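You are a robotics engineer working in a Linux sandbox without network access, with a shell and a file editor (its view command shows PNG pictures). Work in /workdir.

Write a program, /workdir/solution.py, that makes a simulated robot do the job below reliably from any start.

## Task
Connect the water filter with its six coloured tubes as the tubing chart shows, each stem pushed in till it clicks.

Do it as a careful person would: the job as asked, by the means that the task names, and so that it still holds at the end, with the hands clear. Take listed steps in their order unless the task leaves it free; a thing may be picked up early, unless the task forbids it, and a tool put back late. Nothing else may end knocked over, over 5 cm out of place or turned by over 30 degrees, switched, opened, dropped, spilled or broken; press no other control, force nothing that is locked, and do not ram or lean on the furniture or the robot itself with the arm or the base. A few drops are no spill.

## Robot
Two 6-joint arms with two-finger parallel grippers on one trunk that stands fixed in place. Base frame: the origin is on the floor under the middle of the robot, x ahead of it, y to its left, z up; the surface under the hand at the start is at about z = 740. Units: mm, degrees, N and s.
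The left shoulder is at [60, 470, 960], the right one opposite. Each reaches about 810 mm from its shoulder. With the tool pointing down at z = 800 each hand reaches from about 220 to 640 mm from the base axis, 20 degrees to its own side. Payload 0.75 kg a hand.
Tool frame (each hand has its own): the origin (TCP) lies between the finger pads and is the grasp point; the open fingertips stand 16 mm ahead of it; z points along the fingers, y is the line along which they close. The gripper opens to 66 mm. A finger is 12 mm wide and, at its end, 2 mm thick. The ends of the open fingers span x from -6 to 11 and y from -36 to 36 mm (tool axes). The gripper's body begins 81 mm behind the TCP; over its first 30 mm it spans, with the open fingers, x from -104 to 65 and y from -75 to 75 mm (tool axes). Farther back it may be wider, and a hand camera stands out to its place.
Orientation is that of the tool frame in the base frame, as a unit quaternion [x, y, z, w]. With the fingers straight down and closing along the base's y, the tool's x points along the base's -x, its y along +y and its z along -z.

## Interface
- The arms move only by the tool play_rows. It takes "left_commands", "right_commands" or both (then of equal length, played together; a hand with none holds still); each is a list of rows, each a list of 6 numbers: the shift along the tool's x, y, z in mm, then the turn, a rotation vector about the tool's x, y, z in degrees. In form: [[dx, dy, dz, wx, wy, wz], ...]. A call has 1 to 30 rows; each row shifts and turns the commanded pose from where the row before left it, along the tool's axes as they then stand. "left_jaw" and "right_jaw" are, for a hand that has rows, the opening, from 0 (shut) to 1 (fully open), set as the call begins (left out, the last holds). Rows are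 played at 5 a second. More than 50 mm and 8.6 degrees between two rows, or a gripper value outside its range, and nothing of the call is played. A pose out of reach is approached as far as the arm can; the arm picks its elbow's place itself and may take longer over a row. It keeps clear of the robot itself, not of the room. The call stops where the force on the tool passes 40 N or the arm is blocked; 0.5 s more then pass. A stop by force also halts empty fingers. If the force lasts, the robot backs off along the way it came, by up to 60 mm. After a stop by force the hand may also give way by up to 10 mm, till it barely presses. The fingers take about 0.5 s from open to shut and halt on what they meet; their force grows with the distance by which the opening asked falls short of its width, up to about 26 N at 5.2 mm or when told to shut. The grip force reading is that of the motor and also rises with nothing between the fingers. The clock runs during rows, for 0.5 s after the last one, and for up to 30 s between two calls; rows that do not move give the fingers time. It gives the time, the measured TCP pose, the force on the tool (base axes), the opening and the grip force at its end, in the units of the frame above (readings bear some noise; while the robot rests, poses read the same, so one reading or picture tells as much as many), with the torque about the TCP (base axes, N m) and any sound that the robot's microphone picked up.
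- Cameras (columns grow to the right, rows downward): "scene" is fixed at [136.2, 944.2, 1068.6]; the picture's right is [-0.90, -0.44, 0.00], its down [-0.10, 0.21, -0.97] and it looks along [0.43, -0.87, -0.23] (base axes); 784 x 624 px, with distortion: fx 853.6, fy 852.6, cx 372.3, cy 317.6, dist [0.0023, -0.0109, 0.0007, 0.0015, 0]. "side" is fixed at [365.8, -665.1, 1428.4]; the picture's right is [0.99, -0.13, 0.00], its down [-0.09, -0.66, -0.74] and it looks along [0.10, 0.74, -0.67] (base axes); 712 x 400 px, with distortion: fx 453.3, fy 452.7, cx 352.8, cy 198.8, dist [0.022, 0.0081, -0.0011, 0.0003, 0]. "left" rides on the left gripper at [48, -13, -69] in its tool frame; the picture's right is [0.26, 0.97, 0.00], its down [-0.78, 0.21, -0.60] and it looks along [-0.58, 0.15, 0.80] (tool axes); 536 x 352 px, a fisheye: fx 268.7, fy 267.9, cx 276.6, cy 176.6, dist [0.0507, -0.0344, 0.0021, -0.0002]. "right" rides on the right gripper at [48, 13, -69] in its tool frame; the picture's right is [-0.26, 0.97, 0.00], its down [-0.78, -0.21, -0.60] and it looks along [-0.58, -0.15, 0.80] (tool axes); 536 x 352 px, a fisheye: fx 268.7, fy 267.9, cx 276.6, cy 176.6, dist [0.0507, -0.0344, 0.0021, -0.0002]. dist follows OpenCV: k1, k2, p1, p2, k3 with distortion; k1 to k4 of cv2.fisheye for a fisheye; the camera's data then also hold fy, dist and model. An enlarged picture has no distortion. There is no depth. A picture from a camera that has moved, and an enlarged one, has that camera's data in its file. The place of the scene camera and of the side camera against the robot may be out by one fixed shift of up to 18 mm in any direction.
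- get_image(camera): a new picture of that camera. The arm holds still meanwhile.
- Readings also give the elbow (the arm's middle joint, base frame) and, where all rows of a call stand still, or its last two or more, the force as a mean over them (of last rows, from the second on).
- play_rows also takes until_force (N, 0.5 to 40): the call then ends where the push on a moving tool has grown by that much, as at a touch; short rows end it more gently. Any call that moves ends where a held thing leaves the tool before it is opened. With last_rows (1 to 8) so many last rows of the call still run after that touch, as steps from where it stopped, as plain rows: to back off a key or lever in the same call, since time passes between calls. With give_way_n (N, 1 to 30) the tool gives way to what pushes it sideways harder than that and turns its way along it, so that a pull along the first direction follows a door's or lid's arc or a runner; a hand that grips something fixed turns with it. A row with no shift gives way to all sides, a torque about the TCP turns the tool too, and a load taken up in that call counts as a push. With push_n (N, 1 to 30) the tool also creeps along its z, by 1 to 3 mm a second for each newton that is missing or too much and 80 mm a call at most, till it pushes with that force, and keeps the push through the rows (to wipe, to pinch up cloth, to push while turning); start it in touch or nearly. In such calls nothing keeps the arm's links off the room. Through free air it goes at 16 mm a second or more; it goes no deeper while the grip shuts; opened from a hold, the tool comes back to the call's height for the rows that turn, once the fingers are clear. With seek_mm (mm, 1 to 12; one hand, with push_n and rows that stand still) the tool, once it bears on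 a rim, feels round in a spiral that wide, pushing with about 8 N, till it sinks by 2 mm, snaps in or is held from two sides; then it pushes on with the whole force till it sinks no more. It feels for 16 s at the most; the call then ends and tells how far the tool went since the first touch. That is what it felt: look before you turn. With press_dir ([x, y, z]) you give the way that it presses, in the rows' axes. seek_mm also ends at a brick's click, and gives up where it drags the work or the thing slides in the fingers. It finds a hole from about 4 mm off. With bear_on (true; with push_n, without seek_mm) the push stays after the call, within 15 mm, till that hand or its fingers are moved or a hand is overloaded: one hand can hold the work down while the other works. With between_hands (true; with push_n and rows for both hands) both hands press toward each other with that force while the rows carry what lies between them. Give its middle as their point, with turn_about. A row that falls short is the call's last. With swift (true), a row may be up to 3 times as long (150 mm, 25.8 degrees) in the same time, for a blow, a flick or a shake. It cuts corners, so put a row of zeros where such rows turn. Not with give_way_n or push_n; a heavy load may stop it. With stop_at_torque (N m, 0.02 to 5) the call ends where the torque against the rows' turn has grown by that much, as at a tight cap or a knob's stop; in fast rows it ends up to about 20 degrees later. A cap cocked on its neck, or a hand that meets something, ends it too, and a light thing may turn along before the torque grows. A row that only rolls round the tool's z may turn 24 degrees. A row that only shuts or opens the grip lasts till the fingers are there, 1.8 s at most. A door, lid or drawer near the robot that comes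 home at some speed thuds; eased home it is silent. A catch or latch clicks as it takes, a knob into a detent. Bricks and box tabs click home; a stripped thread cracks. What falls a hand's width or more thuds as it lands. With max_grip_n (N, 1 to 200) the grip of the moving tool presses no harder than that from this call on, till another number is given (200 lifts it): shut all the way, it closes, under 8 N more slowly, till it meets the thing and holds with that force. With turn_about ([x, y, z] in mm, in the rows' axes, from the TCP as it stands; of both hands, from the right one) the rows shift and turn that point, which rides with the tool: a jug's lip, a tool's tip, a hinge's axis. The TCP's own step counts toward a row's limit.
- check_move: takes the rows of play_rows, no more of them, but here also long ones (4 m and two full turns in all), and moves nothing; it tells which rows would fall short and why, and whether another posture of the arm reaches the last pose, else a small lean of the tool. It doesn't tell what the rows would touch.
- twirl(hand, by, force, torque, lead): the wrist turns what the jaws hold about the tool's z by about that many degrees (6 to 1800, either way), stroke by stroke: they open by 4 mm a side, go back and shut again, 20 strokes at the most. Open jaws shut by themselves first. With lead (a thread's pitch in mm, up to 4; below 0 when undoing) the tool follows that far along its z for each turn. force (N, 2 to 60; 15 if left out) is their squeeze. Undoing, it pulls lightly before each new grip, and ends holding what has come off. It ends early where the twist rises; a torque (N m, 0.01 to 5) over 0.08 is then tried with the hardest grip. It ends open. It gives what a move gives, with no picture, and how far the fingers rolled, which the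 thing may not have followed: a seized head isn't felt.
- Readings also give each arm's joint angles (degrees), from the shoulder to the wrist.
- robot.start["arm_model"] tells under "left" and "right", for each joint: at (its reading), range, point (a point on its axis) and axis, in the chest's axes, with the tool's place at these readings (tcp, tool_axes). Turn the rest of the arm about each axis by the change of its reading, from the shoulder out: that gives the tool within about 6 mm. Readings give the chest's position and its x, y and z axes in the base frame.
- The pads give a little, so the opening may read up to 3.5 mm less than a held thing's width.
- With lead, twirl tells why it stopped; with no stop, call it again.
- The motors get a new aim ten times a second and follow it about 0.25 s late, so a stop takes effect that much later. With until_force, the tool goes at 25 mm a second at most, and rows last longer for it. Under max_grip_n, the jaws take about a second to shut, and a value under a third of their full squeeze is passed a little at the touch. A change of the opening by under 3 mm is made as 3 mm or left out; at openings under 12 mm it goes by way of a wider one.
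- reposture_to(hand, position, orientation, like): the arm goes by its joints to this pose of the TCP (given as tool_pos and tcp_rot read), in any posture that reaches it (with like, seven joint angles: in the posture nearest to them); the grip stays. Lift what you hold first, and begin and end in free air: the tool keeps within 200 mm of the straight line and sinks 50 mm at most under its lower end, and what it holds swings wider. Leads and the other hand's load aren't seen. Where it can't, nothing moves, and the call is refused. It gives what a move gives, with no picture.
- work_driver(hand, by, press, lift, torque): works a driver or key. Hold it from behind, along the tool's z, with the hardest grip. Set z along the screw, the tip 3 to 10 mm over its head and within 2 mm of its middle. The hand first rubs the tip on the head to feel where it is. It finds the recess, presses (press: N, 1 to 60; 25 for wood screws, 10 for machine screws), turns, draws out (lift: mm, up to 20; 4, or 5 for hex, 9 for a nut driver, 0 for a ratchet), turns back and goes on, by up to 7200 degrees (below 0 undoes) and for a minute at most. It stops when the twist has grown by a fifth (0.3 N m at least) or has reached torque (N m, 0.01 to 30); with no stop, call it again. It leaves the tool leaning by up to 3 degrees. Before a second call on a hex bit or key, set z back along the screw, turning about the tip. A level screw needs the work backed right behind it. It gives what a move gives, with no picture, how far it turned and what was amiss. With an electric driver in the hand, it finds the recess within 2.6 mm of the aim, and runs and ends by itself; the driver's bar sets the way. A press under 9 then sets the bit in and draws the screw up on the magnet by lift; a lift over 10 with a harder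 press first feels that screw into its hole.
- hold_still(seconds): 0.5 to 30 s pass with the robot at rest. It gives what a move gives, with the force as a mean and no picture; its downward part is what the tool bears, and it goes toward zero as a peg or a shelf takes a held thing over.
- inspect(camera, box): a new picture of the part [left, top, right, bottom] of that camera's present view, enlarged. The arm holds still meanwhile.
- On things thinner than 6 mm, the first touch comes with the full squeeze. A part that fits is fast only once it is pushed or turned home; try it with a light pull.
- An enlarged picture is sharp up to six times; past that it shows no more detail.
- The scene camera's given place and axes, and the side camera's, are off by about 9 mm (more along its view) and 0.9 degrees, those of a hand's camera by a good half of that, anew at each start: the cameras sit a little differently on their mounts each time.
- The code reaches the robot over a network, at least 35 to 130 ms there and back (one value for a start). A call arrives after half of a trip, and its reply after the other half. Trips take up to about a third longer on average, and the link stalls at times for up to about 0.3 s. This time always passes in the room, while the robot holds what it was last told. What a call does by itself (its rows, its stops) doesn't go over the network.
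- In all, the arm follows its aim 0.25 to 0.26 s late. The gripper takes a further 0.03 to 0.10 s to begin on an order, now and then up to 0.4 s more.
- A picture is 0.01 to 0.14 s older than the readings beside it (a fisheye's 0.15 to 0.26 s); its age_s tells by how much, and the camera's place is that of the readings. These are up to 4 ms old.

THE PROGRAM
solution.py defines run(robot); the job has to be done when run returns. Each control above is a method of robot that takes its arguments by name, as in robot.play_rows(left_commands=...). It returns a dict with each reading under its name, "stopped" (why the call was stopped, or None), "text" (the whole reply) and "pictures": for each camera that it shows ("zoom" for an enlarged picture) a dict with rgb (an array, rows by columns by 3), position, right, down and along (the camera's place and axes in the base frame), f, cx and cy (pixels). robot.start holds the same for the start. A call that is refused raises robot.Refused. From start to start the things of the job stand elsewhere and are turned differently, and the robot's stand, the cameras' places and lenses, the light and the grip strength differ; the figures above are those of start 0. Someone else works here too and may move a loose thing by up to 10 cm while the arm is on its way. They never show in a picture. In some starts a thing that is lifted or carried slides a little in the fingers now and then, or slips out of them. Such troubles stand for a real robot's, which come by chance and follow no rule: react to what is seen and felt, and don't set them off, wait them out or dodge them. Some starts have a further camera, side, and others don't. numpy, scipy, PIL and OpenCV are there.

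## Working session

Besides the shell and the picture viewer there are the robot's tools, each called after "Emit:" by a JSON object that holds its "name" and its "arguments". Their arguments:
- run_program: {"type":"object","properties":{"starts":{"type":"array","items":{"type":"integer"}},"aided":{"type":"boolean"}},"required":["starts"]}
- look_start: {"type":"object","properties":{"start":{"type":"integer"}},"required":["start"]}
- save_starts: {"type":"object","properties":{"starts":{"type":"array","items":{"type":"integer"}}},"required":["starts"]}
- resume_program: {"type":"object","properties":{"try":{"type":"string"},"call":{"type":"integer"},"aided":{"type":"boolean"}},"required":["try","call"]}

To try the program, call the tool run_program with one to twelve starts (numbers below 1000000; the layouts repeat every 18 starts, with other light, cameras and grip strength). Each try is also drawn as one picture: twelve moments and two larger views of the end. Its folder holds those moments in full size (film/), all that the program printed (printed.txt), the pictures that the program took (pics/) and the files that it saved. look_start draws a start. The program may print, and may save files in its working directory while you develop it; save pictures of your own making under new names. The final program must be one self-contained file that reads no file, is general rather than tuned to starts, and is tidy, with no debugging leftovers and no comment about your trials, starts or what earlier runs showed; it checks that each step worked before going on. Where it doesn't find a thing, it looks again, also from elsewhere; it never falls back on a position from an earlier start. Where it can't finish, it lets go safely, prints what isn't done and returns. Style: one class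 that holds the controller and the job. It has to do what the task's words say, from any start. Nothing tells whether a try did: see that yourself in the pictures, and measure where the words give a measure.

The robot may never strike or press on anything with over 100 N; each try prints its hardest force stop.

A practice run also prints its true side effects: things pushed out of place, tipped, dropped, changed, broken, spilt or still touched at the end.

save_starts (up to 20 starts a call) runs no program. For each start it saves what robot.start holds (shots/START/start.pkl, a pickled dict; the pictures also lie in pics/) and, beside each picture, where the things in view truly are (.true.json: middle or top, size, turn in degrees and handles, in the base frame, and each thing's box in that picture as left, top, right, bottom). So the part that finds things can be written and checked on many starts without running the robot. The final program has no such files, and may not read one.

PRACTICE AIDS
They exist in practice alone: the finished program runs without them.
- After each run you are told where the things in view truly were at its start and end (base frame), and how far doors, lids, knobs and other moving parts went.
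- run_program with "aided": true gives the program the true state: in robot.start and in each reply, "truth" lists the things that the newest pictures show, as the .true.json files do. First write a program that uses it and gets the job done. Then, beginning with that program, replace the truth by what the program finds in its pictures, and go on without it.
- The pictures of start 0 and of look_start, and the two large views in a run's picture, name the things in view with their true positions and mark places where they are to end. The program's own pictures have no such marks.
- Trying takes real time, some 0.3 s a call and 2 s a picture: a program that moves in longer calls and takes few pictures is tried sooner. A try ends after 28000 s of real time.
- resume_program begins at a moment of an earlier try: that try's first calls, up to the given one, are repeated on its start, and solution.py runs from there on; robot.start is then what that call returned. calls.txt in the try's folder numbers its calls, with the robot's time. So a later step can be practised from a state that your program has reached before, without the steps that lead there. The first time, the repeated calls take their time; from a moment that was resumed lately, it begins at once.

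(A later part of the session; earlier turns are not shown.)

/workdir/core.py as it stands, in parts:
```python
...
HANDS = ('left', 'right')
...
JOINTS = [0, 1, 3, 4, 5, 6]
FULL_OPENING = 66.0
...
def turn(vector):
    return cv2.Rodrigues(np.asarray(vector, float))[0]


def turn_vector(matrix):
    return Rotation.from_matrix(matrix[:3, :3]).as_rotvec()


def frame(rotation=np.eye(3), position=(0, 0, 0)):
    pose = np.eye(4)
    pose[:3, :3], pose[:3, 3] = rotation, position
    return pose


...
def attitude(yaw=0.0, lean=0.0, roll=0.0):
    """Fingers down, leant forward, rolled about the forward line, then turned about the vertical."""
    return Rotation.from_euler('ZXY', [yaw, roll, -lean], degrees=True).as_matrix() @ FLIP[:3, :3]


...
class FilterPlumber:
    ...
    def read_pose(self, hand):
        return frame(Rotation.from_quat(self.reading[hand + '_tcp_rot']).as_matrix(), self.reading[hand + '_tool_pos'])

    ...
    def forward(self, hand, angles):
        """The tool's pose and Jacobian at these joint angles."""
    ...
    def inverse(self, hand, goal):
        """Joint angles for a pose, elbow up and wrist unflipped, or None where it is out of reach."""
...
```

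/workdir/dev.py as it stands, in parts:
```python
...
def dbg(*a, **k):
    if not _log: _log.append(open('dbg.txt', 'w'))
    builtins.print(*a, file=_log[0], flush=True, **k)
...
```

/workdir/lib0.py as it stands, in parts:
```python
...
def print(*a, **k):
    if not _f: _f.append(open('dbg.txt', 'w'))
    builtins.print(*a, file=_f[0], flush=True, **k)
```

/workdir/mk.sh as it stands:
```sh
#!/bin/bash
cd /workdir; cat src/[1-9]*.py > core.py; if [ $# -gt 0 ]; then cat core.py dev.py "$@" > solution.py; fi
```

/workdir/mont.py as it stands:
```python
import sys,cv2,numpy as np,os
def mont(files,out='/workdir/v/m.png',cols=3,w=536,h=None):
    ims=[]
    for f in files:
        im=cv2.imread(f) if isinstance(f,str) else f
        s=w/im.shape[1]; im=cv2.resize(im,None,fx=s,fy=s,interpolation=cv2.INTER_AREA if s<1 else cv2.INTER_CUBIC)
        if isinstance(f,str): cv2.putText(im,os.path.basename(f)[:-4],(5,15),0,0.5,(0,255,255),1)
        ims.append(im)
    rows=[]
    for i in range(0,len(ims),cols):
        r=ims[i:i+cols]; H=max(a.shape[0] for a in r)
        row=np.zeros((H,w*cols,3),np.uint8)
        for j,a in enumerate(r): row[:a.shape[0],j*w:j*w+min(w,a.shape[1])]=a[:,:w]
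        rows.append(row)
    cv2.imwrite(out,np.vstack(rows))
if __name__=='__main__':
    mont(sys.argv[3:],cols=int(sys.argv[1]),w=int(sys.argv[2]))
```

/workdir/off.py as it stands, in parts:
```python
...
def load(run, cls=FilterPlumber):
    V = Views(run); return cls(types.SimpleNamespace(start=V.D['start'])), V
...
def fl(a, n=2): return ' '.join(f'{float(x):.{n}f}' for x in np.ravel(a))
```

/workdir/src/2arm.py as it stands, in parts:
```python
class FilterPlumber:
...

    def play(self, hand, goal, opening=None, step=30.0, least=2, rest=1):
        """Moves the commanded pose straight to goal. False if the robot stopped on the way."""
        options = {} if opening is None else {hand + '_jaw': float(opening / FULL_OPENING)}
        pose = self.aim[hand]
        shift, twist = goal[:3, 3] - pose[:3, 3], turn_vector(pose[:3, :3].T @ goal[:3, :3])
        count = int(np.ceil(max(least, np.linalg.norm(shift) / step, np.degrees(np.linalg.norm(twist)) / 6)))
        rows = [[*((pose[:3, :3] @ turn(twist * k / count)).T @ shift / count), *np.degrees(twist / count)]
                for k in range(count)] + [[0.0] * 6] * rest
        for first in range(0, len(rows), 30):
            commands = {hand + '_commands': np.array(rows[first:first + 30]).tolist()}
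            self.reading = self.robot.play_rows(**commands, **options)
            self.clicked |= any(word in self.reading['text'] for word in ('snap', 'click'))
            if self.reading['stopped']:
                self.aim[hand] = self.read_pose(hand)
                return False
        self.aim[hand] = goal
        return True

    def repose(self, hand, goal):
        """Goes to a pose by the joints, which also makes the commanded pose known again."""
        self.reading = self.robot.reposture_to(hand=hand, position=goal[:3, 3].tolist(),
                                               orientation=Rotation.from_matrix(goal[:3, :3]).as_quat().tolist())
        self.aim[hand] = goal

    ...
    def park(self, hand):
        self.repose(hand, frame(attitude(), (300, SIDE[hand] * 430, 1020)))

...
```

Emit:
{"name": "run_program", "arguments": {"starts": [0], "aided": true}}

```text
start 0: the program ran to its end; ended at 725 s after 122 calls; force stops 0; side effects: none; picture: runs/015_start0/film.png
truly, at the start (base frame, mm): red tube middle [316.0, 342.0, 746.0]; red stem plug middle [403.0, 299.0, 748.0], turned -134.0 degrees; red stem plug middle [390.0, 277.0, 748.0], turned -114.0 degrees; white tube middle [353.0, 393.0, 744.0]; white stem plug middle [422.0, 472.0, 747.0], turned -61.0 degrees; white stem plug middle [457.0, 405.0, 747.0], turned -64.0 degrees; green tube middle [376.0, 125.0, 744.0]; green stem plug middle [475.0, 94.0, 747.0], turned -127.0 degrees; green stem plug middle [434.0, 39.0, 747.0], turned -127.0 degrees; blue tube middle [318.0, 249.0, 744.0]; blue stem plug middle [436.0, 248.0, 747.0], turned -107.0 degrees; blue stem plug middle [416.0, 183.0, 747.0], turned -107.0 degrees; black tube middle [372.0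, -50.0, 744.0]; black stem plug middle [467.0, -9.0, 747.0], turned -86.0 degrees; black stem plug middle [472.0, -77.0, 747.0], turned -86.0 degrees; yellow tube middle [370.0, -295.0, 752.0]
truly, at the end (base frame, mm): red tube middle [316.0, 342.0, 746.0]; red stem plug middle [403.0, 299.0, 748.0], turned -134.0 degrees; red stem plug middle [390.0, 277.0, 748.0], turned -114.0 degrees; white tube middle [353.0, 393.0, 744.0]; white stem plug middle [422.0, 472.0, 747.0], turned -61.0 degrees; white stem plug middle [457.0, 405.0, 747.0], turned -64.0 degrees; green tube middle [376.0, 125.0, 744.0]; green stem plug middle [475.0, 94.0, 747.0], turned -127.0 degrees; green stem plug middle [434.0, 39.0, 747.0], turned -127.0 degrees; blue tube middle [318.0, 249.0, 744.0]; blue stem plug middle [436.0, 248.0, 747.0], turned -107.0 degrees; blue stem plug middle [416.0, 183.0, 747.0], turned -107.0 degrees; black tube middle [372.0, -50.0, 744.0]; black stem plug middle [467.0, -9.0, 747.0], turned -86.0 degrees; black stem plug middle [472.0, -77.0, 747.0], turned -86.0 degrees; yellow tube middle [370.0, -295.0, 752.0]
seated 0 missing [0, 1, 2, 3, 4, 5, 6, 7, 8, 9, 10]
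```

```bash
cd /workdir && cat runs/015_start0/dbg.txt
```

```text
row (0, 0.04, 0, 0, 0, 0) expected 0.0 14.4 0.0 0.0 0.0 0.0 got -0.1 1.6 2.5 0.2 -0.0 -0.3
row (0, 0.06, 0, 0, 0, 0) expected 0.0 21.6 0.0 0.0 0.0 0.0 got -0.8 34.1 -2.8 -0.3 -0.2 0.3
row (0, 0.14, 0, 0, 0, 0) expected 0.0 50.4 0.0 0.0 0.0 0.0 got -3.9 34.2 -12.3 -1.2 -1.2 0.4
row (0, 0.004, 0, 0, 0, 0.004) expected 0.0 4.8 0.0 0.0 0.0 4.8 got -3.3 -0.3 -8.3 -0.8 -0.9 0.2
row (0, 0, 0, 0, 0, 0.04) expected 0.0 0.0 0.0 0.0 0.0 14.4 got -0.4 0.2 0.2 -0.2 0.1 14.4
row (0, 0, 0, 0, 0, 0.06) expected 0.0 0.0 0.0 0.0 0.0 21.6 got 0.2 0.8 0.1 -0.3 0.1 20.9
row (0, 0, 0, 0, 0, 0.14) expected 0.0 0.0 0.0 0.0 0.0 25.2 got 0.6 0.5 -0.2 -0.2 0.2 24.7
t: 724.9
left_tool_pos: [298.9, 430.0, 1016.7]
left_tcp_rot: [-0.001, 1.0, 0.001, -0.005]
left_force: [-0.1, -1.0, -0.6]
left_torque: [0.0, 0.01, -0.01]
left_gripper_width: 66.0
left_gripper_force: 0.1
left_joint angles: [9.5, -21.0, 0.0, 119.7, 0.0, 82.0, 9.5]
left_elbow: [8.8, 479.1, 1261.1]
right_tool_pos: [396.9, -216.5, 862.2]
right_tcp_rot: [0.213, 0.969, 0.022, 0.12]
right_force: [-0.9, -1.0, -1.4]
right_torque: [0.16, -0.15, 0.11]
right_gripper_width: 66.0
right_gripper_force: 0.0
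right_joint angles: [41.5, 16.4, 0.0, 109.3, -13.6, 44.9, 75.0]
right_elbow: [165.9, -376.0, 1230.9]
right joints allow a turn about the tool's z of: [100.0, -250.0]
chest position: [-0.0, 0.1, 959.9]
chest axes: [[1.0, 0.0, 0.0], [0.0, 1.0, 0.0], [0.0, 0.0, 1.0]]
```

```bash
cd /workdir && cat > t6.py <<'EOF'
from off import *
import sys
def rebuild(run, nd=2):
    c, V = load(run); out = []
    aim = {h: c.read_pose(h) for h in HANDS}; synced = {h: False for h in HANDS}
    for n, (name, k, r) in enumerate(V.D['calls'], 1):
        if name == 'inspect': continue
        prev = c.reading; c.reading = r
        if name == 'reposture_to':
            h = k['hand']; aim[h] = frame(Rotation.from_quat(k['orientation']).as_matrix(), k['position']); synced[h] = True
        elif name == 'play_rows':
            h = 'left' if 'left_commands' in k else 'right'
            for row in k[h + '_commands']:
                aim[h] = aim[h] @ frame(turn(np.radians(np.round(row[3:], nd))), np.round(row[:3], 1))
            if r['stopped']: aim[h] = c.read_pose(h); synced[h] = False
        q = c.inverse(h, c.read_pose(h)); qc = c.inverse(h, aim[h])
        if q is None or qc is None: continue
        J = c.forward(h, q)[1]; w = np.r_[np.array(r[h + '_force']) / 1000, r[h + '_torque']]
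        out.append(dict(n=n, h=h, q=np.degrees(q), qc=np.degrees(qc), qj=np.array(r[h + '_joint angles'])[JOINTS], tau=J.T @ w, F=np.array(r[h + '_force']), sync=synced[h], name=name, w=r[h + '_gripper_width']))
    return out, V
if __name__ == '__main__':
    o, V = rebuild('runs/014_start0')
    print({k: v for k, v in V.D['calls'][10][2].items() if k.startswith('right')})
    for a in o[2:70]: print(a['n'], 'lag', fl(a['q'] - a['qc']), '| qj-qc', fl(a['qj'] - a['qc']), '| tau', fl(a['tau']))
EOF
python3 t6.py
```

```text
{'right_tool_pos': [436.1, -216.6, 825.6], 'right_tcp_rot': [0.003, 0.992, -0.005, 0.125], 'right_force': [-5.1, -3.5, 3.3], 'right_torque': [-0.08, 0.16, -0.07], 'right_gripper_width': 66.0, 'right_gripper_force': 0.1, 'right_joint angles': [38.0, 25.0, 0.0, 103.8, -14.1, 41.0, 48.1], 'right_elbow': [202.1, -358.9, 1207.0], "right joints allow a turn about the tool's z of": [120.0, -220.0]}
3 lag -0.09 -0.01 1.09 -0.12 -0.02 0.43 | qj-qc -0.06 0.05 0.97 -0.08 0.05 0.34 | tau -0.50 0.08 3.20 0.16 2.17 0.04
4 lag 0.21 0.08 0.90 -0.09 0.04 0.59 | qj-qc 0.20 0.15 0.75 -0.12 0.17 0.62 | tau 0.10 0.09 3.09 0.31 2.05 0.04
5 lag 0.20 0.14 0.78 -0.07 0.10 0.55 | qj-qc 0.20 0.15 0.65 -0.12 0.17 0.62 | tau -0.35 0.29 3.27 0.20 2.10 0.05
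6 lag 0.16 0.21 0.64 -0.04 0.15 0.48 | qj-qc 0.20 0.25 0.65 -0.12 0.17 0.62 | tau 0.22 0.16 2.72 0.29 1.75 0.03
7 lag 0.16 0.24 0.57 -0.05 0.20 0.59 | qj-qc 0.20 0.25 0.55 -0.12 0.17 0.62 | tau -0.08 -0.07 2.24 0.22 1.54 0.08
8 lag 0.15 0.28 0.49 -0.03 0.23 0.56 | qj-qc 0.20 0.25 0.55 -0.12 0.17 0.62 | tau -0.11 0.03 2.58 0.21 1.68 0.03
9 lag 0.23 0.25 0.53 -0.18 0.17 0.75 | qj-qc 0.20 0.25 0.55 -0.12 0.17 0.62 | tau -0.65 -0.08 1.86 0.03 1.33 0.06
10 lag 0.21 0.27 0.48 -0.17 0.19 0.72 | qj-qc 0.20 0.25 0.45 -0.12 0.17 0.62 | tau 0.35 -0.19 1.87 0.29 1.28 0.06
11 lag 0.14 0.27 0.46 -0.18 0.21 0.74 | qj-qc 0.12 0.33 0.46 -0.13 0.08 0.64 | tau -0.09 -0.49 1.63 0.16 1.26 0.05
12 lag 0.02 0.30 0.47 -0.30 0.09 0.71 | qj-qc 0.04 0.31 0.48 -0.24 -0.01 0.66 | tau -0.21 -1.23 -0.25 0.04 0.42 0.11
13 lag -0.07 0.28 0.49 -0.15 0.15 0.36 | qj-qc -0.04 0.29 0.40 -0.25 0.20 0.38 | tau -0.75 1.10 3.84 0.07 1.87 -0.00
14 lag -0.12 0.30 0.43 -0.15 0.19 0.28 | qj-qc -0.02 0.27 0.41 -0.26 0.21 0.41 | tau -0.47 0.14 2.70 0.04 1.59 -0.03
15 lag -0.01 0.31 0.40 -0.18 0.24 0.39 | qj-qc 0.00 0.35 0.33 -0.26 0.22 0.43 | tau -0.35 0.19 2.82 0.06 1.51 -0.03
16 lag -0.01 0.41 0.28 -0.19 0.28 0.37 | qj-qc 0.03 0.33 0.35 -0.27 0.23 0.45 | tau -0.58 -0.26 2.28 -0.07 1.35 -0.06
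17 lag -0.07 0.36 0.34 0.19 -0.01 -0.18 | qj-qc -0.05 0.41 0.36 0.12 -0.06 -0.03 | tau 0.01 -0.56 0.37 -0.10 0.61 -0.08
18 lag -0.11 0.35 0.39 0.03 -0.11 0.00 | qj-qc -0.13 0.39 0.38 0.11 -0.15 -0.01 | tau -0.64 -0.49 1.86 -0.01 1.15 0.02
19 lag -0.05 0.33 0.33 0.00 0.00 0.15 | qj-qc -0.11 0.37 0.29 0.10 -0.04 0.11 | tau -0.40 -0.33 2.06 0.08 1.19 0.03
20 lag -0.12 0.33 0.33 -0.01 0.01 0.19 | qj-qc -0.19 0.36 0.31 0.09 -0.03 0.13 | tau -0.44 -0.05 1.91 0.04 1.03 -0.00
21 lag -0.03 0.41 0.21 0.02 0.20 0.13 | qj-qc -0.01 0.37 0.29 0.10 0.06 0.11 | tau -0.62 0.37 2.07 0.03 0.98 0.01
22 lag 0.05 0.44 0.18 0.03 0.20 0.12 | qj-qc 0.07 0.49 0.18 0.11 0.05 0.09 | tau -0.36 0.11 1.55 0.02 0.77 -0.00
23 lag 0.13 0.47 0.17 0.03 0.17 0.11 | qj-qc 0.15 0.51 0.16 0.02 0.04 0.07 | tau 0.06 -0.31 0.83 0.13 0.51 0.03
24 lag 0.17 0.51 0.15 0.05 0.14 0.05 | qj-qc 0.13 0.53 0.15 0.03 0.03 0.05 | tau 0.24 -0.78 0.03 0.09 0.19 0.05
25 lag 0.20 0.52 0.18 0.06 0.09 -0.02 | qj-qc 0.20 0.55 0.13 0.03 0.02 0.03 | tau 0.04 -0.83 -0.14 0.01 0.20 0.02
26 lag 0.28 0.59 0.22 -0.08 0.06 0.07 | qj-qc 0.18 0.57 0.11 0.04 0.01 -0.09 | tau 0.07 -0.18 0.25 0.02 0.11 0.00
27 lag 0.18 0.63 0.17 -0.02 0.03 -0.16 | qj-qc 0.16 0.59 0.10 0.15 -0.00 -0.32 | tau 0.02 -0.60 -0.13 -0.01 0.08 0.01
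28 lag 0.22 0.71 0.08 -0.16 0.13 0.22 | qj-qc 0.24 0.61 0.18 -0.14 -0.01 0.26 | tau 0.06 -0.82 -0.66 0.02 -0.07 0.02
29 lag 0.28 0.73 0.13 -0.16 0.06 0.21 | qj-qc 0.32 0.73 0.16 -0.13 -0.02 0.24 | tau 0.43 -1.31 -1.48 0.08 -0.39 0.05
30 lag 0.21 0.71 0.21 -0.16 -0.01 0.28 | qj-qc 0.20 0.75 0.15 -0.22 -0.04 0.22 | tau 0.64 -1.20 -1.64 0.09 -0.48 0.03
31 lag 0.08 1.71 0.22 0.14 0.26 -0.19 | qj-qc 0.10 1.74 0.16 0.26 0.26 -0.35 | tau 0.49 1.60 1.21 0.20 0.02 -0.04
32 lag -0.02 0.66 0.14 0.07 0.13 -0.24 | qj-qc -0.00 0.66 0.12 -0.12 -0.02 -0.08 | tau 0.42 -0.02 0.79 0.13 0.39 -0.04
33 lag 0.05 1.67 0.18 0.15 0.16 -0.22 | qj-qc 0.00 1.65 0.14 0.26 0.18 -0.25 | tau 0.54 0.72 -0.97 0.00 -0.69 -0.06
34 lag -0.02 0.69 0.20 -0.08 -0.04 -0.12 | qj-qc 0.00 0.67 0.10 -0.11 -0.00 0.02 | tau -0.37 -1.00 -1.05 -0.14 -0.19 0.01
35 lag 0.05 1.66 0.19 0.15 0.16 -0.22 | qj-qc 0.01 1.66 0.11 0.17 0.20 -0.25 | tau -0.16 1.41 1.55 -0.03 0.35 -0.07
36 lag -0.04 0.68 0.10 0.20 0.05 -0.35 | qj-qc 0.00 0.68 0.07 -0.01 0.01 -0.19 | tau 0.25 -0.26 0.31 0.11 0.19 0.01
37 lag -0.03 1.65 0.18 0.29 0.09 -0.39 | qj-qc 0.01 1.67 0.09 0.27 0.11 -0.35 | tau 0.76 -0.01 -1.76 0.09 -0.92 -0.00
38 lag -0.04 0.71 0.34 -0.01 -0.28 -0.15 | qj-qc 0.01 0.69 0.35 -0.10 -0.27 -0.09 | tau 0.38 -1.52 -2.49 -0.08 -0.89 0.01
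39 lag 0.04 0.55 0.46 -0.28 -0.00 0.11 | qj-qc -0.00 0.58 0.39 -0.13 -0.02 -0.06 | tau 0.08 0.34 2.04 0.16 0.92 -0.02
40 lag 0.04 0.46 0.45 -0.29 -0.01 0.14 | qj-qc -0.01 0.48 0.34 -0.15 0.03 -0.03 | tau -0.15 0.20 2.26 0.06 1.12 -0.05
41 lag 0.04 0.37 0.46 -0.31 -0.05 0.16 | qj-qc -0.02 0.47 0.38 -0.17 -0.01 -0.01 | tau -0.46 -0.43 1.41 -0.01 1.00 0.01
42 lag 0.03 0.30 0.47 -0.33 -0.09 0.19 | qj-qc -0.03 0.37 0.43 -0.19 -0.06 0.02 | tau -0.02 -0.27 1.39 0.12 0.90 0.02
43 lag 0.02 0.21 0.52 -0.35 -0.16 0.22 | qj-qc -0.04 0.26 0.47 -0.21 -0.21 0.05 | tau 0.05 -0.81 0.06 0.07 0.49 0.05
44 lag -0.01 0.14 0.51 -0.23 -0.11 0.12 | qj-qc -0.04 0.16 0.52 -0.23 -0.16 0.08 | tau -0.50 -0.28 1.90 0.01 1.08 0.01
45 lag -0.04 0.08 0.56 -0.26 -0.22 0.14 | qj-qc -0.05 0.15 0.46 -0.25 -0.21 0.10 | tau -0.47 -0.78 1.12 -0.08 0.93 -0.03
46 lag -0.03 0.01 0.62 -0.30 -0.31 0.21 | qj-qc 0.04 0.05 0.51 -0.27 -0.26 0.23 | tau -0.76 -0.60 1.18 -0.06 0.98 0.03
47 lag -0.00 0.37 0.41 -0.22 0.20 0.40 | qj-qc 0.03 0.34 0.35 -0.19 0.19 0.26 | tau -0.69 0.55 3.67 0.03 1.95 -0.02
48 lag -0.06 0.26 0.42 -0.11 0.10 0.28 | qj-qc 0.02 0.24 0.40 -0.21 0.15 0.29 | tau -0.45 0.49 3.20 0.04 1.67 -0.04
49 lag -0.04 0.31 0.41 -0.08 0.16 0.25 | qj-qc 0.03 0.35 0.37 -0.19 0.17 0.26 | tau -0.26 0.31 2.69 0.07 1.41 -0.04
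50 lag 0.01 0.31 0.51 -0.19 0.26 0.25 | qj-qc 0.03 0.36 0.34 -0.18 0.40 0.24 | tau -0.45 0.52 3.37 -0.00 1.73 -0.09
51 lag 0.05 0.33 0.46 0.07 0.41 0.29 | qj-qc 0.04 0.37 0.41 0.14 0.43 0.22 | tau -0.24 0.19 2.25 0.03 1.54 -0.02
52 lag 0.09 0.36 0.47 -0.03 0.40 0.27 | qj-qc 0.05 0.38 0.38 0.25 0.46 0.10 | tau 0.32 0.61 3.54 0.31 2.06 -0.01
53 lag 0.03 0.42 0.31 0.04 0.42 0.14 | qj-qc 0.06 0.49 0.25 0.07 0.49 0.18 | tau -0.43 0.21 2.77 0.15 1.71 0.04
54 lag 0.06 0.47 0.29 0.07 0.51 0.11 | qj-qc 0.06 0.50 0.32 0.08 0.52 0.15 | tau -1.06 0.94 3.45 0.05 1.92 0.08
55 lag 0.05 0.51 0.08 0.14 0.61 0.01 | qj-qc 0.07 0.51 0.09 0.10 0.65 0.13 | tau -0.58 0.29 3.22 0.12 1.78 0.03
56 lag 0.05 0.54 0.12 -0.09 0.67 0.26 | qj-qc 0.08 0.52 0.06 -0.09 0.68 0.31 | tau -0.64 -0.37 2.09 0.03 1.48 0.03
57 lag 0.11 0.53 0.22 -0.24 0.61 0.41 | qj-qc 0.08 0.63 0.13 -0.07 0.70 0.29 | tau -0.54 0.04 2.19 0.05 1.42 -0.00
58 lag 0.07 0.57 0.21 0.00 0.03 0.24 | qj-qc 0.09 0.64 0.20 -0.06 0.03 0.27 | tau -0.08 -1.05 -1.41 -0.21 -0.34 -0.04
59 lag 0.06 0.57 0.19 -0.03 -0.06 0.28 | qj-qc 0.08 0.63 0.13 -0.07 0.00 0.29 | tau 0.32 -1.43 -1.35 -0.18 -0.24 -0.10
60 lag 0.05 0.56 0.12 -0.04 0.07 0.29 | qj-qc 0.08 0.62 0.06 -0.09 0.08 0.31 | tau -0.15 -0.20 0.92 0.06 0.48 0.02
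61 lag 0.02 0.58 0.08 -0.06 -0.01 0.29 | qj-qc 0.07 0.61 -0.01 -0.10 0.05 0.33 | tau 0.38 -1.02 -0.94 0.09 -0.34 0.05
62 lag 0.05 0.60 0.03 -0.21 0.00 0.45 | qj-qc 0.06 0.60 0.02 -0.12 0.02 0.35 | tau -0.22 -1.09 -1.11 -0.10 -0.30 0.04
63 lag 0.02 0.56 0.25 -0.17 -0.21 0.46 | qj-qc 0.06 0.59 0.15 -0.23 -0.21 0.48 | tau -0.30 -1.04 -1.40 -0.12 -0.40 0.05
64 lag 0.06 0.58 0.19 -0.28 -0.21 0.24 | qj-qc 0.05 0.58 0.08 -0.25 -0.24 0.20 | tau -0.07 -0.18 0.50 -0.01 0.20 -0.00
65 lag 0.06 0.56 0.18 -0.31 -0.29 0.29 | qj-qc 0.04 0.57 0.11 -0.26 -0.17 0.22 | tau -0.18 -1.25 -1.97 -0.23 -0.82 -0.04
66 lag 0.10 0.61 0.13 -0.35 -0.23 0.38 | qj-qc 0.03 0.66 0.14 -0.28 -0.20 0.34 | tau -0.69 -1.05 -1.01 -0.25 -0.41 0.02
67 lag 0.03 0.59 0.12 -0.10 -0.32 0.16 | qj-qc 0.13 0.65 0.07 -0.29 -0.23 0.36 | tau -0.24 -1.37 -1.99 -0.14 -0.83 0.05
68 lag 0.07 0.56 0.19 -0.29 -0.36 0.47 | qj-qc 0.12 0.64 0.10 -0.31 -0.25 0.39 | tau -0.14 -1.28 -1.77 -0.15 -0.84 0.01
69 lag 0.07 0.59 0.09 -0.29 -0.25 0.36 | qj-qc 0.11 0.63 0.13 -0.32 -0.28 0.41 | tau -0.09 -1.47 -2.10 -0.12 -0.90 0.05
70 lag 0.07 0.58 0.21 -0.34 -0.29 0.43 | qj-qc 0.11 0.62 0.16 -0.34 -0.31 0.43 | tau 0.08 -0.77 -1.15 -0.02 -0.63 0.02
```

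```bash
cd /workdir && cat > t7.py <<'EOF'
from t6 import *
o, V = rebuild('runs/014_start0'); c, _ = load('runs/014_start0')
o = o[3:]
lag = np.array([(a['qj'] + a['q']) / 2 - a['qc'] for a in o]); F = np.array([a['F'] for a in o])
T = np.array([V.D['calls'][a['n'] - 1][2]['right_torque'] for a in o])
A = np.c_[lag, np.ones(len(o))]
for nm, Y in (('F', F), ('T', T)):
    B = np.linalg.lstsq(A, Y, rcond=None)[0]; print(nm); print(B.T); print('res', (A @ B - Y).std(0), 'sd', Y.std(0))
J = c.forward('right', np.radians(o[50]['q']))[1].copy(); J[:3] /= 1000
print('pinv Jp^T'); print(np.linalg.pinv(J[:3].T)); print('inv J^T'); print(np.linalg.inv(J.T)); print(J)
for a, l in zip(o[70:], lag[70:]): print(a['n'], fl(l), '|', fl(a['F'], 1))
EOF
python3 t7.py | head -150
```

```text
F
[[ -0.77   3.37 -10.22   0.94  -9.24   0.73  -0.76]
 [  3.8    2.67  -7.96   2.41  -7.42   0.21  -0.79]
 [  0.6   -4.01  -1.48   0.04   0.19   0.2    4.21]]
res [1.91 1.71 0.77] sd [3.59 2.94 2.14]
T
[[-0.18  0.04 -0.09 -0.18 -0.03  0.01  0.01]
 [ 0.14 -0.03  0.06  0.17  0.    0.09 -0.01]
 [-0.08  0.01 -0.03 -0.06  0.01 -0.06  0.01]]
res [0.14 0.14 0.05] sd [0.15 0.14 0.06]
pinv Jp^T
[[-1.32  1.23 -1.88 -0.5  -1.4  -0.  ]
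 [ 1.55  0.77 -1.22  0.36 -1.09 -0.  ]
 [ 0.07 -2.52  0.42  0.02  0.99  0.  ]]
inv J^T
[[-1.47  2.01 -3.6   0.75  1.28 -2.24]
 [ 1.88  1.56 -2.8  -0.08  1.56  1.69]
 [-0.   -2.06 -0.6   0.71  2.58 -0.95]
 [-0.37 -0.31  0.54  1.01 -1.01 -0.84]
 [-0.29  0.29 -0.73  1.29  1.04 -1.33]
 [-0.08 -0.08  0.15  0.22 -0.26 -1.21]]
[[-0.25 -0.11 -0.3  -0.09 -0.13  0.  ]
 [ 0.38 -0.09 -0.24  0.09 -0.15 -0.  ]
 [ 0.   -0.45 -0.27 -0.02 -0.03  0.  ]
 [ 0.   -0.61 -0.61  0.61 -0.72  0.24]
 [ 0.    0.79  0.79  0.48  0.67 -0.02]
 [ 1.    0.    0.   -0.63 -0.19 -0.97]]
74 0.11 0.68 0.15 -0.35 -0.25 0.43 | -0.4 -0.5 0.5
75 0.08 0.68 0.25 -0.30 -0.24 0.38 | 1.9 1.4 0.8
76 0.11 0.70 0.22 -0.36 -0.28 0.45 | 2.1 0.9 0.4
77 0.09 0.74 0.17 -0.30 -0.31 0.38 | 1.7 0.2 2.0
78 0.11 0.82 0.12 -0.36 -0.16 0.43 | -0.6 -0.4 0.5
79 0.10 0.85 0.13 -0.28 -0.14 0.35 | 1.7 0.7 -0.8
80 0.12 0.87 0.12 -0.35 -0.18 0.42 | 3.6 3.8 1.8
81 0.11 0.87 0.17 -0.29 -0.24 0.37 | 3.9 2.8 0.4
82 0.02 0.86 0.20 0.26 -0.23 -0.25 | 0.9 1.3 -0.7
83 0.01 0.86 0.21 0.16 -0.13 -0.29 | -1.5 -1.6 0.0
84 0.01 0.85 0.25 0.16 -0.01 -0.29 | -0.9 -0.6 -0.2
85 -0.00 0.83 0.29 0.16 0.05 -0.29 | -0.9 -1.2 0.6
86 0.00 0.84 0.26 0.16 0.29 -0.25 | -5.2 -4.4 -0.4
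87 0.01 0.81 0.23 0.11 0.40 -0.20 | -7.1 -6.1 0.7
88 -0.02 0.79 0.26 0.23 0.15 -0.29 | 2.8 2.1 1.1
89 -0.02 0.78 0.29 0.28 0.22 -0.29 | -2.5 -1.2 1.6
90 -0.03 0.77 0.27 0.28 0.29 -0.30 | -2.1 -0.9 0.3
91 -0.01 0.74 0.31 0.21 0.32 -0.23 | -6.0 -4.9 -0.4
92 -0.03 0.73 0.28 0.28 0.36 -0.29 | -4.7 -3.8 0.4
93 -0.01 0.73 0.27 -0.11 0.33 0.17 | -0.8 -1.6 1.8
94 0.00 0.72 0.28 -0.15 0.40 0.18 | -2.6 -2.6 1.9
95 0.06 0.76 0.32 -0.33 0.32 0.28 | -2.0 -2.5 0.4
96 0.04 0.77 0.19 -0.02 0.40 0.04 | -5.0 -4.4 0.8
97 0.01 0.77 0.18 -0.11 0.39 -0.01 | -4.7 -4.0 1.3
98 -0.02 0.74 0.24 0.06 0.26 -0.07 | -1.6 -0.7 1.3
99 -0.05 0.73 0.25 -0.03 0.24 -0.12 | -1.1 -1.9 0.1
100 -0.07 0.73 0.25 -0.13 0.22 -0.16 | -1.1 -1.2 1.0
101 -0.11 0.75 0.19 0.16 0.19 -0.32 | -1.5 -1.0 1.3
102 -0.13 0.74 0.19 0.07 0.17 -0.36 | -1.3 -1.7 0.0
103 -0.15 0.73 0.21 -0.02 0.15 -0.40 | -1.6 -0.2 0.8
104 -0.19 0.72 0.21 0.20 0.10 -0.18 | -2.3 -3.1 1.3
105 -0.21 0.71 0.22 0.11 0.08 -0.18 | -2.6 -3.1 0.3
106 -0.05 0.77 0.21 -0.00 0.07 -0.08 | -2.9 -3.2 1.0
107 -0.14 0.77 0.21 -0.00 0.07 -0.06 | -2.9 -2.9 0.6
108 -0.02 0.76 0.21 -0.03 0.10 0.28 | -0.2 -0.8 0.6
109 -0.03 0.77 0.22 -0.04 0.10 0.38 | 0.3 -1.1 0.0
110 -0.03 0.75 0.26 -0.15 0.03 0.37 | -1.6 -2.3 1.6
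111 -0.08 0.75 0.20 -0.16 0.04 0.42 | -2.4 -3.4 1.5
112 -0.08 0.76 0.18 -0.16 0.05 0.41 | -2.7 -2.4 1.5
113 0.01 0.76 0.19 -0.22 0.05 0.51 | 0.2 0.3 -0.2
114 -0.06 0.77 0.17 0.18 0.09 -0.02 | 2.4 2.0 1.6
115 -0.15 0.77 0.23 0.17 0.08 0.00 | -1.5 -0.3 0.9
116 -0.24 0.77 0.24 0.17 0.07 0.01 | -0.1 -1.5 1.7
117 -0.20 0.75 0.24 0.09 0.02 -0.11 | 2.0 0.0 1.1
118 -0.10 0.77 0.19 0.07 0.04 -0.06 | 0.1 -1.1 1.2
119 -0.20 0.80 0.19 0.10 0.04 -0.06 | 0.5 -0.3 0.7
120 -0.09 0.78 0.20 0.12 0.04 0.06 | 0.7 0.6 1.0
121 -0.10 0.81 0.20 0.09 0.05 0.17 | 2.2 0.2 1.1
122 -0.09 0.82 0.15 0.02 0.11 0.10 | -2.0 -1.8 0.6
123 -0.05 0.81 0.14 0.00 0.10 -0.02 | 1.2 0.2 1.6
124 -0.08 0.82 0.10 0.04 0.12 -0.05 | 1.6 0.3 0.6
125 -0.06 0.80 0.17 0.01 0.10 0.03 | 1.3 0.8 0.6
126 -0.13 0.79 0.16 0.04 0.10 0.03 | -1.9 -1.2 0.7
127 -0.10 0.70 0.16 0.02 0.10 0.11 | 1.7 0.7 1.5
128 -0.06 0.62 0.12 -0.10 0.17 0.29 | 1.8 1.8 2.2
129 0.00 0.52 0.16 -0.18 -0.14 0.32 | 2.6 2.5 2.3
130 0.01 0.48 0.15 -0.18 0.04 0.31 | -2.0 -2.7 0.1
131 0.00 0.40 0.14 -0.24 0.03 0.36 | 0.9 0.3 2.7
132 0.02 0.32 0.17 -0.25 0.03 0.43 | 1.0 -0.3 4.0
133 0.05 0.26 0.13 -0.38 -0.09 0.57 | 0.6 0.2 5.4
134 0.03 0.24 0.15 -0.25 0.00 0.01 | -3.7 -3.8 1.9
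135 0.02 0.16 0.11 -0.18 0.05 -0.06 | -0.5 -0.8 3.8
136 0.05 0.17 0.14 -0.27 0.02 0.04 | 0.6 0.4 4.2
137 0.04 0.13 0.33 -0.23 -0.17 0.01 | -0.8 -0.3 4.3
138 0.06 0.06 0.41 -0.22 -0.16 -0.06 | -0.3 -1.5 4.2
139 0.06 0.20 0.45 -0.10 0.15 -0.10 | -7.3 -5.7 2.7
140 0.07 0.13 0.54 -0.11 0.06 -0.10 | -5.7 -4.0 3.3
141 0.09 0.10 0.56 -0.11 0.04 -0.08 | -4.7 -4.4 2.6
142 0.07 0.14 0.60 -0.06 -0.07 -0.13 | -7.0 -5.6 2.3
143 0.08 0.05 0.70 -0.08 -0.27 -0.11 | -3.0 -2.3 4.5
144 0.11 0.20 0.60 -0.20 -0.19 0.38 | -7.4 -7.6 1.7
145 0.14 0.13 0.68 -0.34 -0.29 0.57 | -5.7 -6.6 3.2
146 0.15 0.18 0.73 -0.28 -0.25 0.52 | -8.3 -7.2 1.7
147 0.14 0.50 0.41 -0.28 0.15 0.55 | -8.4 -6.6 2.6
148 0.07 0.79 0.34 0.15 0.18 -0.30 | -7.0 -4.5 0.4
149 0.05 1.06 0.37 0.27 0.15 -0.29 | -2.2 -0.7 0.5
150 0.03 1.30 0.42 -0.31 0.12 0.04 | 0.6 -0.6 -0.3
151 0.04 1.57 0.39 -0.29 0.14 0.05 | 2.3 2.4 -1.5
152 0.08 1.79 0.19 -0.30 0.32 0.05 | -3.9 -3.6 -3.5
153 -0.05 2.04 0.17 0.11 0.18 -0.34 | 2.1 1.8 -3.0
154 -0.01 2.26 0.24 0.01 0.26 -0.22 | 0.2 -0.6 -6.2
155 -0.05 2.38 0.24 0.30 -0.02 -0.32 | 6.3 5.0 -5.8
156 -0.05 2.42 0.32 -0.01 -0.05 -0.09 | 7.9 6.2 -5.7
157 -0.06 2.47 0.36 0.04 0.16 -0.13 | 2.5 0.9 -7.3
158 -0.07 2.51 0.34 0.33 0.18 -0.17 | 3.1 2.4 -6.1
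159 -0.07 2.62 0.27 0.17 0.38 -0.04 | 0.5 -0.3 -6.8
160 -0.09 2.36 0.34 0.16 0.06 -0.13 | 2.6 1.7 -6.6
```

```bash
cd /workdir && cat > t8.py <<'EOF'
from t6 import *
o, V = rebuild('runs/013_start0'); c, _ = load('runs/013_start0')
for a in o:
    if 255 <= a['n'] <= 285 :
        r = V.D['calls'][a['n'] - 1][2]
        print(a['n'], a['h'][0], int(a['sync']), fl(r[a['h'] + '_tool_pos'], 1), 'q', fl(a['q'], 0), 'lag', fl(a['q'] - a['qc']), '| tau', fl(a['tau'], 1), '| F', fl(a['F'], 0), 'T', fl(r[a['h'] + '_torque']), r['stopped'] and 'STOP')
EOF
python3 t8.py; grep -n "push_n\|seek" runs/00[5-9]_start0/solution.py | head -20
```

```text
255 r 1 490.0 -220.1 797.6 q 34 33 96 -15 37 48 lag 0.10 2.53 0.11 0.29 0.09 0.03 | tau 0.6 1.9 -1.3 0.0 -1.4 -0.0 | F 6 5 -7 T 0.08 -0.19 0.06 None
256 r 1 491.0 -219.8 798.1 q 34 33 96 -15 37 48 lag 0.13 0.28 0.66 0.10 -0.02 -0.03 | tau 0.0 -0.2 1.9 0.2 1.3 0.0 | F -6 -3 3 T -0.01 0.10 -0.04 None
257 r 1 492.1 -219.8 797.0 q 34 33 96 -15 37 48 lag 0.16 0.24 0.75 0.12 -0.05 -0.02 | tau 0.2 0.7 3.7 0.4 2.0 0.1 | F -10 -6 2 T 0.05 -0.02 -0.04 None
258 r 1 494.4 -220.0 797.2 q 34 34 95 -15 37 48 lag 0.11 0.27 0.62 0.14 0.03 -0.34 | tau -0.2 0.4 4.0 0.2 2.2 -0.0 | F -11 -7 3 T 0.15 -0.20 0.07 None
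259 r 1 495.2 -219.7 797.0 q 34 34 95 -16 37 49 lag 0.19 0.22 0.71 -0.11 -0.02 0.34 | tau -0.4 -0.5 3.2 0.2 2.0 0.1 | F -10 -7 5 T 0.15 -0.09 -0.03 None
260 r 1 496.3 -219.8 796.9 q 33 34 95 -16 37 49 lag 0.21 0.17 0.71 -0.08 0.11 0.32 | tau 0.5 -0.8 3.4 0.4 2.1 0.1 | F -13 -6 6 T 0.14 -0.21 -0.02 None
261 r 1 496.9 -219.7 797.1 q 33 34 95 -15 37 49 lag 0.37 -0.05 1.00 -0.03 0.34 0.53 | tau 0.2 -0.6 5.5 0.4 3.3 0.0 | F -18 -10 7 T 0.14 -0.30 0.00 None
262 r 1 497.6 -219.2 796.5 q 33 34 94 -15 38 49 lag 0.58 -0.07 1.07 -0.03 0.76 0.94 | tau 1.1 -0.8 6.8 0.7 4.1 0.1 | F -24 -11 9 T 0.13 -0.31 -0.04 None
263 r 1 498.3 -219.1 795.4 q 33 35 93 -15 39 48 lag 0.72 -0.02 1.11 0.16 1.20 1.01 | tau 1.1 -0.5 8.4 0.9 5.1 0.1 | F -28 -13 10 T 0.10 -0.20 -0.04 None
264 r 1 498.6 -219.0 795.1 q 33 35 93 -14 39 48 lag 0.85 -0.26 1.58 0.28 1.17 1.08 | tau 1.7 -0.7 8.9 1.0 5.5 0.1 | F -31 -14 12 T 0.11 -0.18 -0.02 None
265 r 0 498.7 -219.0 795.1 q 33 35 92 -14 40 48 lag 0.00 0.00 0.00 0.00 0.00 0.00 | tau 0.1 -3.5 -2.6 -0.1 -0.7 0.0 | F 2 2 6 T 0.08 0.15 -0.01 STOP
266 r 0 498.6 -219.0 795.1 q 33 35 92 -14 40 48 lag 0.01 -0.01 0.01 -0.02 0.01 0.14 | tau 0.5 -2.1 -2.3 0.1 -0.6 0.1 | F 3 3 4 T -0.17 0.41 -0.14 None
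267 r 0 498.7 -218.9 795.2 q 33 35 93 -14 40 48 lag 0.04 -0.04 0.07 -0.15 -0.11 0.16 | tau -0.2 0.4 0.7 0.1 0.5 0.1 | F -1 -1 0 T -0.07 0.14 -0.11 None
268 r 0 491.9 -217.5 827.1 q 34 31 94 -13 43 47 lag -0.29 1.51 -0.22 0.18 -0.39 -0.19 | tau 0.1 1.0 -3.3 -0.2 -2.6 -0.0 | F 12 7 -6 T 0.15 -0.23 0.07 None
269 r 0 461.3 -216.9 899.2 q 36 20 96 -12 51 47 lag -0.20 1.19 0.06 0.16 -0.58 -0.56 | tau 0.0 0.6 -3.4 -0.3 -2.7 -0.1 | F 11 7 -4 T 0.12 -0.25 0.10 None
270 r 1 302.9 -429.1 1014.2 q 10 -20 119 -0 82 10 lag 0.29 1.65 -0.25 -0.24 -0.09 0.55 | tau 0.3 -0.2 -2.8 0.2 -2.0 0.0 | F 8 3 1 T -0.04 -0.31 -0.04 None
271 l 1 310.7 86.8 979.8 q 65 14 89 -19 68 74 lag -0.34 0.41 0.44 0.46 -0.07 -0.24 | tau -1.4 1.2 4.3 0.3 2.4 0.0 | F -4 12 -4 T -0.26 -0.02 -0.05 None
273 l 1 428.8 250.5 889.7 q 32 15 105 -4 50 24 lag 0.35 0.08 -0.01 -0.18 0.31 0.47 | tau 0.3 -1.6 -1.3 -0.0 -0.0 -0.0 | F 0 -1 4 T 0.24 0.23 -0.01 None
274 l 1 432.6 251.2 824.1 q 32 22 108 -5 40 24 lag 0.05 0.30 -0.54 0.50 0.73 -0.56 | tau -0.1 -2.0 -2.1 -0.0 -0.5 0.1 | F 3 -2 4 T 0.14 0.27 0.07 None
276 l 1 427.7 249.2 785.8 q 32 27 110 -5 33 22 lag 0.10 0.08 -0.22 -0.03 0.44 0.57 | tau -0.1 -2.6 -2.5 0.0 -0.6 0.1 | F 3 -2 5 T 0.14 0.28 0.10 None
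278 l 1 428.9 250.0 774.0 q 32 29 110 -5 31 21 lag 0.19 0.19 0.39 0.09 0.73 -0.01 | tau 0.2 0.4 3.5 0.1 2.1 0.0 | F -9 4 4 T 0.19 0.26 0.02 None
279 l 1 430.9 249.9 760.3 q 32 31 109 -5 31 21 lag 0.08 0.29 0.26 0.21 0.44 -0.10 | tau -0.2 0.6 3.4 0.1 1.7 0.0 | F -8 5 3 T -0.15 -0.17 0.03 None
280 l 1 428.9 250.8 758.9 q 32 31 109 -5 31 21 lag 0.01 1.31 -0.18 0.03 0.22 0.14 | tau 0.6 -0.6 -2.6 0.0 -1.3 -0.0 | F 6 -5 -2 T 0.18 0.13 0.00 None
281 l 1 428.7 251.0 758.8 q 32 31 109 -5 31 21 lag -0.07 1.47 -0.14 0.05 0.20 0.09 | tau 0.1 0.0 -1.6 -0.1 -1.0 -0.1 | F 4 -3 -2 T -0.03 -0.11 -0.05 None
282 l 1 428.1 250.4 759.0 q 32 31 109 -4 31 21 lag -0.14 1.61 0.42 0.56 0.16 -0.46 | tau -0.1 1.9 0.6 -0.1 0.0 -0.1 | F 1 -0 -5 T 0.14 0.06 -0.08 None
283 l 1 428.8 250.9 759.4 q 32 31 109 -5 31 22 lag 0.16 1.73 0.41 0.05 0.27 0.20 | tau 0.2 1.2 -0.3 0.1 -0.3 0.1 | F 2 -2 -4 T 0.04 0.17 0.06 None
284 l 1 429.2 250.8 759.8 q 32 31 109 -4 31 21 lag 0.04 1.68 0.40 0.48 0.22 -0.28 | tau 0.3 0.2 0.2 -0.0 -0.0 -0.1 | F -1 -0 -0 T -0.01 -0.11 -0.05 None
285 l 1 402.9 252.8 827.2 q 34 18 114 -5 38 23 lag -0.26 2.01 -0.04 0.44 -0.24 -0.66 | tau 0.1 0.6 -3.5 -0.1 -2.4 -0.0 | F 10 -6 -6 T -0.16 -0.22 -0.05 None
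runs/009_start0/solution.py:115:    r = x.call('play_rows', right_commands=[[0] * 6] * 10, push_n=20, press_dir=list(d), seek_mm=4)
runs/009_start0/solution.py:116:    print(r['text']); x.rep(h, 'seek'); x.plugs('black'); x.shot(h, B)
```

```bash
cd /workdir && python3 - <<'EOF'
s = open('src/2arm.py').read()
a = s.index('    def play(self'); b = s.index('    def repose(self')
s = s[:a] + '''    def play(self, hand, goal, opening=None, step=30.0, least=2, rest=1):
        """Moves the commanded pose straight to goal. False if the robot stopped on the way."""
        options = {} if opening is None else {hand + '_jaw': float(opening / FULL_OPENING)}
        start = pose = self.aim[hand]
        shift, twist = goal[:3, 3] - start[:3, 3], turn_vector(start[:3, :3].T @ goal[:3, :3])
        count = int(np.ceil(max(least, np.linalg.norm(shift) / step, np.degrees(np.linalg.norm(twist)) / 6)))
        rows = []
        for part in np.arange(1, count + 1) / count:
            row = np.linalg.inv(pose) @ frame(start[:3, :3] @ turn(twist * part), start[:3, 3] + shift * part)
            rows.append([*row[:3, 3].round(1), *np.degrees(turn_vector(row)).round(2)])  # as finely as the robot takes them
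            pose = pose @ frame(turn(np.radians(rows[-1][3:])), rows[-1][:3])
        rows += [[0.0] * 6] * rest
        for first in range(0, len(rows), 30):
            commands = {hand + '_commands': np.array(rows[first:first + 30]).tolist()}
            self.reading = self.robot.play_rows(**commands, **options)
            self.clicked |= any(word in self.reading['text'] for word in ('snap', 'click'))
            if self.reading['stopped']:
                self.aim[hand] = self.read_pose(hand)
                return False
        self.aim[hand] = pose
        return True

''' + s[b:]
open('src/2arm.py', 'w').write(s)
EOF
cat > e3.py <<'EOF'
class Exp(Dev):
    def work(s):
        h = 'right'; s.park('left'); s.park(h)
        rng = np.random.default_rng(1)
        for y, lean, roll in ((-380, 15, 0), (-215, 15, 0), (-20, 15, 15)):
            base = frame(attitude(0, lean, roll), (440, y, 830))
            dbg('posture', y, fl(np.degrees(s.inverse(h, base)), 0))
            for name, big, d, rows, rest in (('cart 6/1', 0, 6, 1, 1), ('big 6/1', 1, 6, 1, 1), ('big 6/3', 1, 6, 3, 1), ('big 3/1', 1, 3, 1, 1), ('big 10/2', 1, 10, 2, 1)):
                for rep in range(2):
                    s.play(h, frame(position=(-10, 0, 15)) @ base); s.play(h, base)
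                    res = []; lags = []; want = base[:3, 3].copy()
                    for i in range(7):
                        want = np.array([want[0] + d, *(base[1:3, 3] + (rng.uniform(-.4, .4, 2) if rep else 0))])
                        if big:
                            q = s.inverse(h, s.aim[h])
                            for _ in range(2):
                                p, J = s.forward(h, q); q[:3] += np.linalg.solve(J[:3, :3], want - p[:3, 3])
                            goal = s.forward(h, q)[0]
                        else: goal = frame(base[:3, :3], want)
                        s.play(h, goal, least=rows, rest=rest)
                        res.append(s.read_pose(h)[:3, 3] - s.aim[h][:3, 3]); lags.append(s.lag(h)[0])
                    res = np.array(res); dbg(f' {name} y {fl(res[:, 1])} | z {fl(res[:, 2])} | x {fl(res[:, 0])}')
EOF
./mk.sh e3.py
```

```text
(no output)
```

Emit:
{"name": "run_program", "arguments": {"starts": [0], "aided": true}}

```text
start 0: the program ran to its end; ended at 325 s after 272 calls; force stops 0; side effects: none; picture: runs/016_start0/film.png
truly, at the start (base frame, mm): red tube middle [316.0, 342.0, 746.0]; red stem plug middle [403.0, 299.0, 748.0], turned -134.0 degrees; red stem plug middle [390.0, 277.0, 748.0], turned -114.0 degrees; white tube middle [353.0, 393.0, 744.0]; white stem plug middle [422.0, 472.0, 747.0], turned -61.0 degrees; white stem plug middle [457.0, 405.0, 747.0], turned -64.0 degrees; green tube middle [376.0, 125.0, 744.0]; green stem plug middle [475.0, 94.0, 747.0], turned -127.0 degrees; green stem plug middle [434.0, 39.0, 747.0], turned -127.0 degrees; blue tube middle [318.0, 249.0, 744.0]; blue stem plug middle [436.0, 248.0, 747.0], turned -107.0 degrees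; blue stem plug middle [416.0, 183.0, 747.0], turned -107.0 degrees; black tube middle [372.0, -50.0, 744.0]; black stem plug middle [467.0, -9.0, 747.0], turned -86.0 degrees; black stem plug middle [472.0, -77.0, 747.0], turned -86.0 degrees; yellow tube middle [370.0, -295.0, 752.0]
truly, at the end (base frame, mm): red tube middle [316.0, 342.0, 746.0]; red stem plug middle [403.0, 299.0, 748.0], turned -134.0 degrees; red stem plug middle [390.0, 277.0, 748.0], turned -114.0 degrees; white tube middle [353.0, 393.0, 744.0]; white stem plug middle [422.0, 472.0, 747.0], turned -61.0 degrees; white stem plug middle [457.0, 405.0, 747.0], turned -64.0 degrees; green tube middle [376.0, 125.0, 744.0]; green stem plug middle [475.0, 94.0, 747.0], turned -127.0 degrees; green stem plug middle [434.0, 39.0, 747.0], turned -127.0 degrees; blue tube middle [318.0, 249.0, 744.0]; blue stem plug middle [436.0, 248.0, 747.0], turned -107.0 degrees; blue stem plug middle [416.0, 183.0, 747.0], turned -107.0 degrees; black tube middle [372.0, -50.0, 744.0]; black stem plug middle [467.0, -9.0, 747.0], turned -86.0 degrees; black stem plug middle [472.0, -77.0, 747.0], turned -86.0 degrees; yellow tube middle [370.0, -295.0, 752.0]
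seated 0 missing [0, 1, 2, 3, 4, 5, 6, 7, 8, 9, 10]
```

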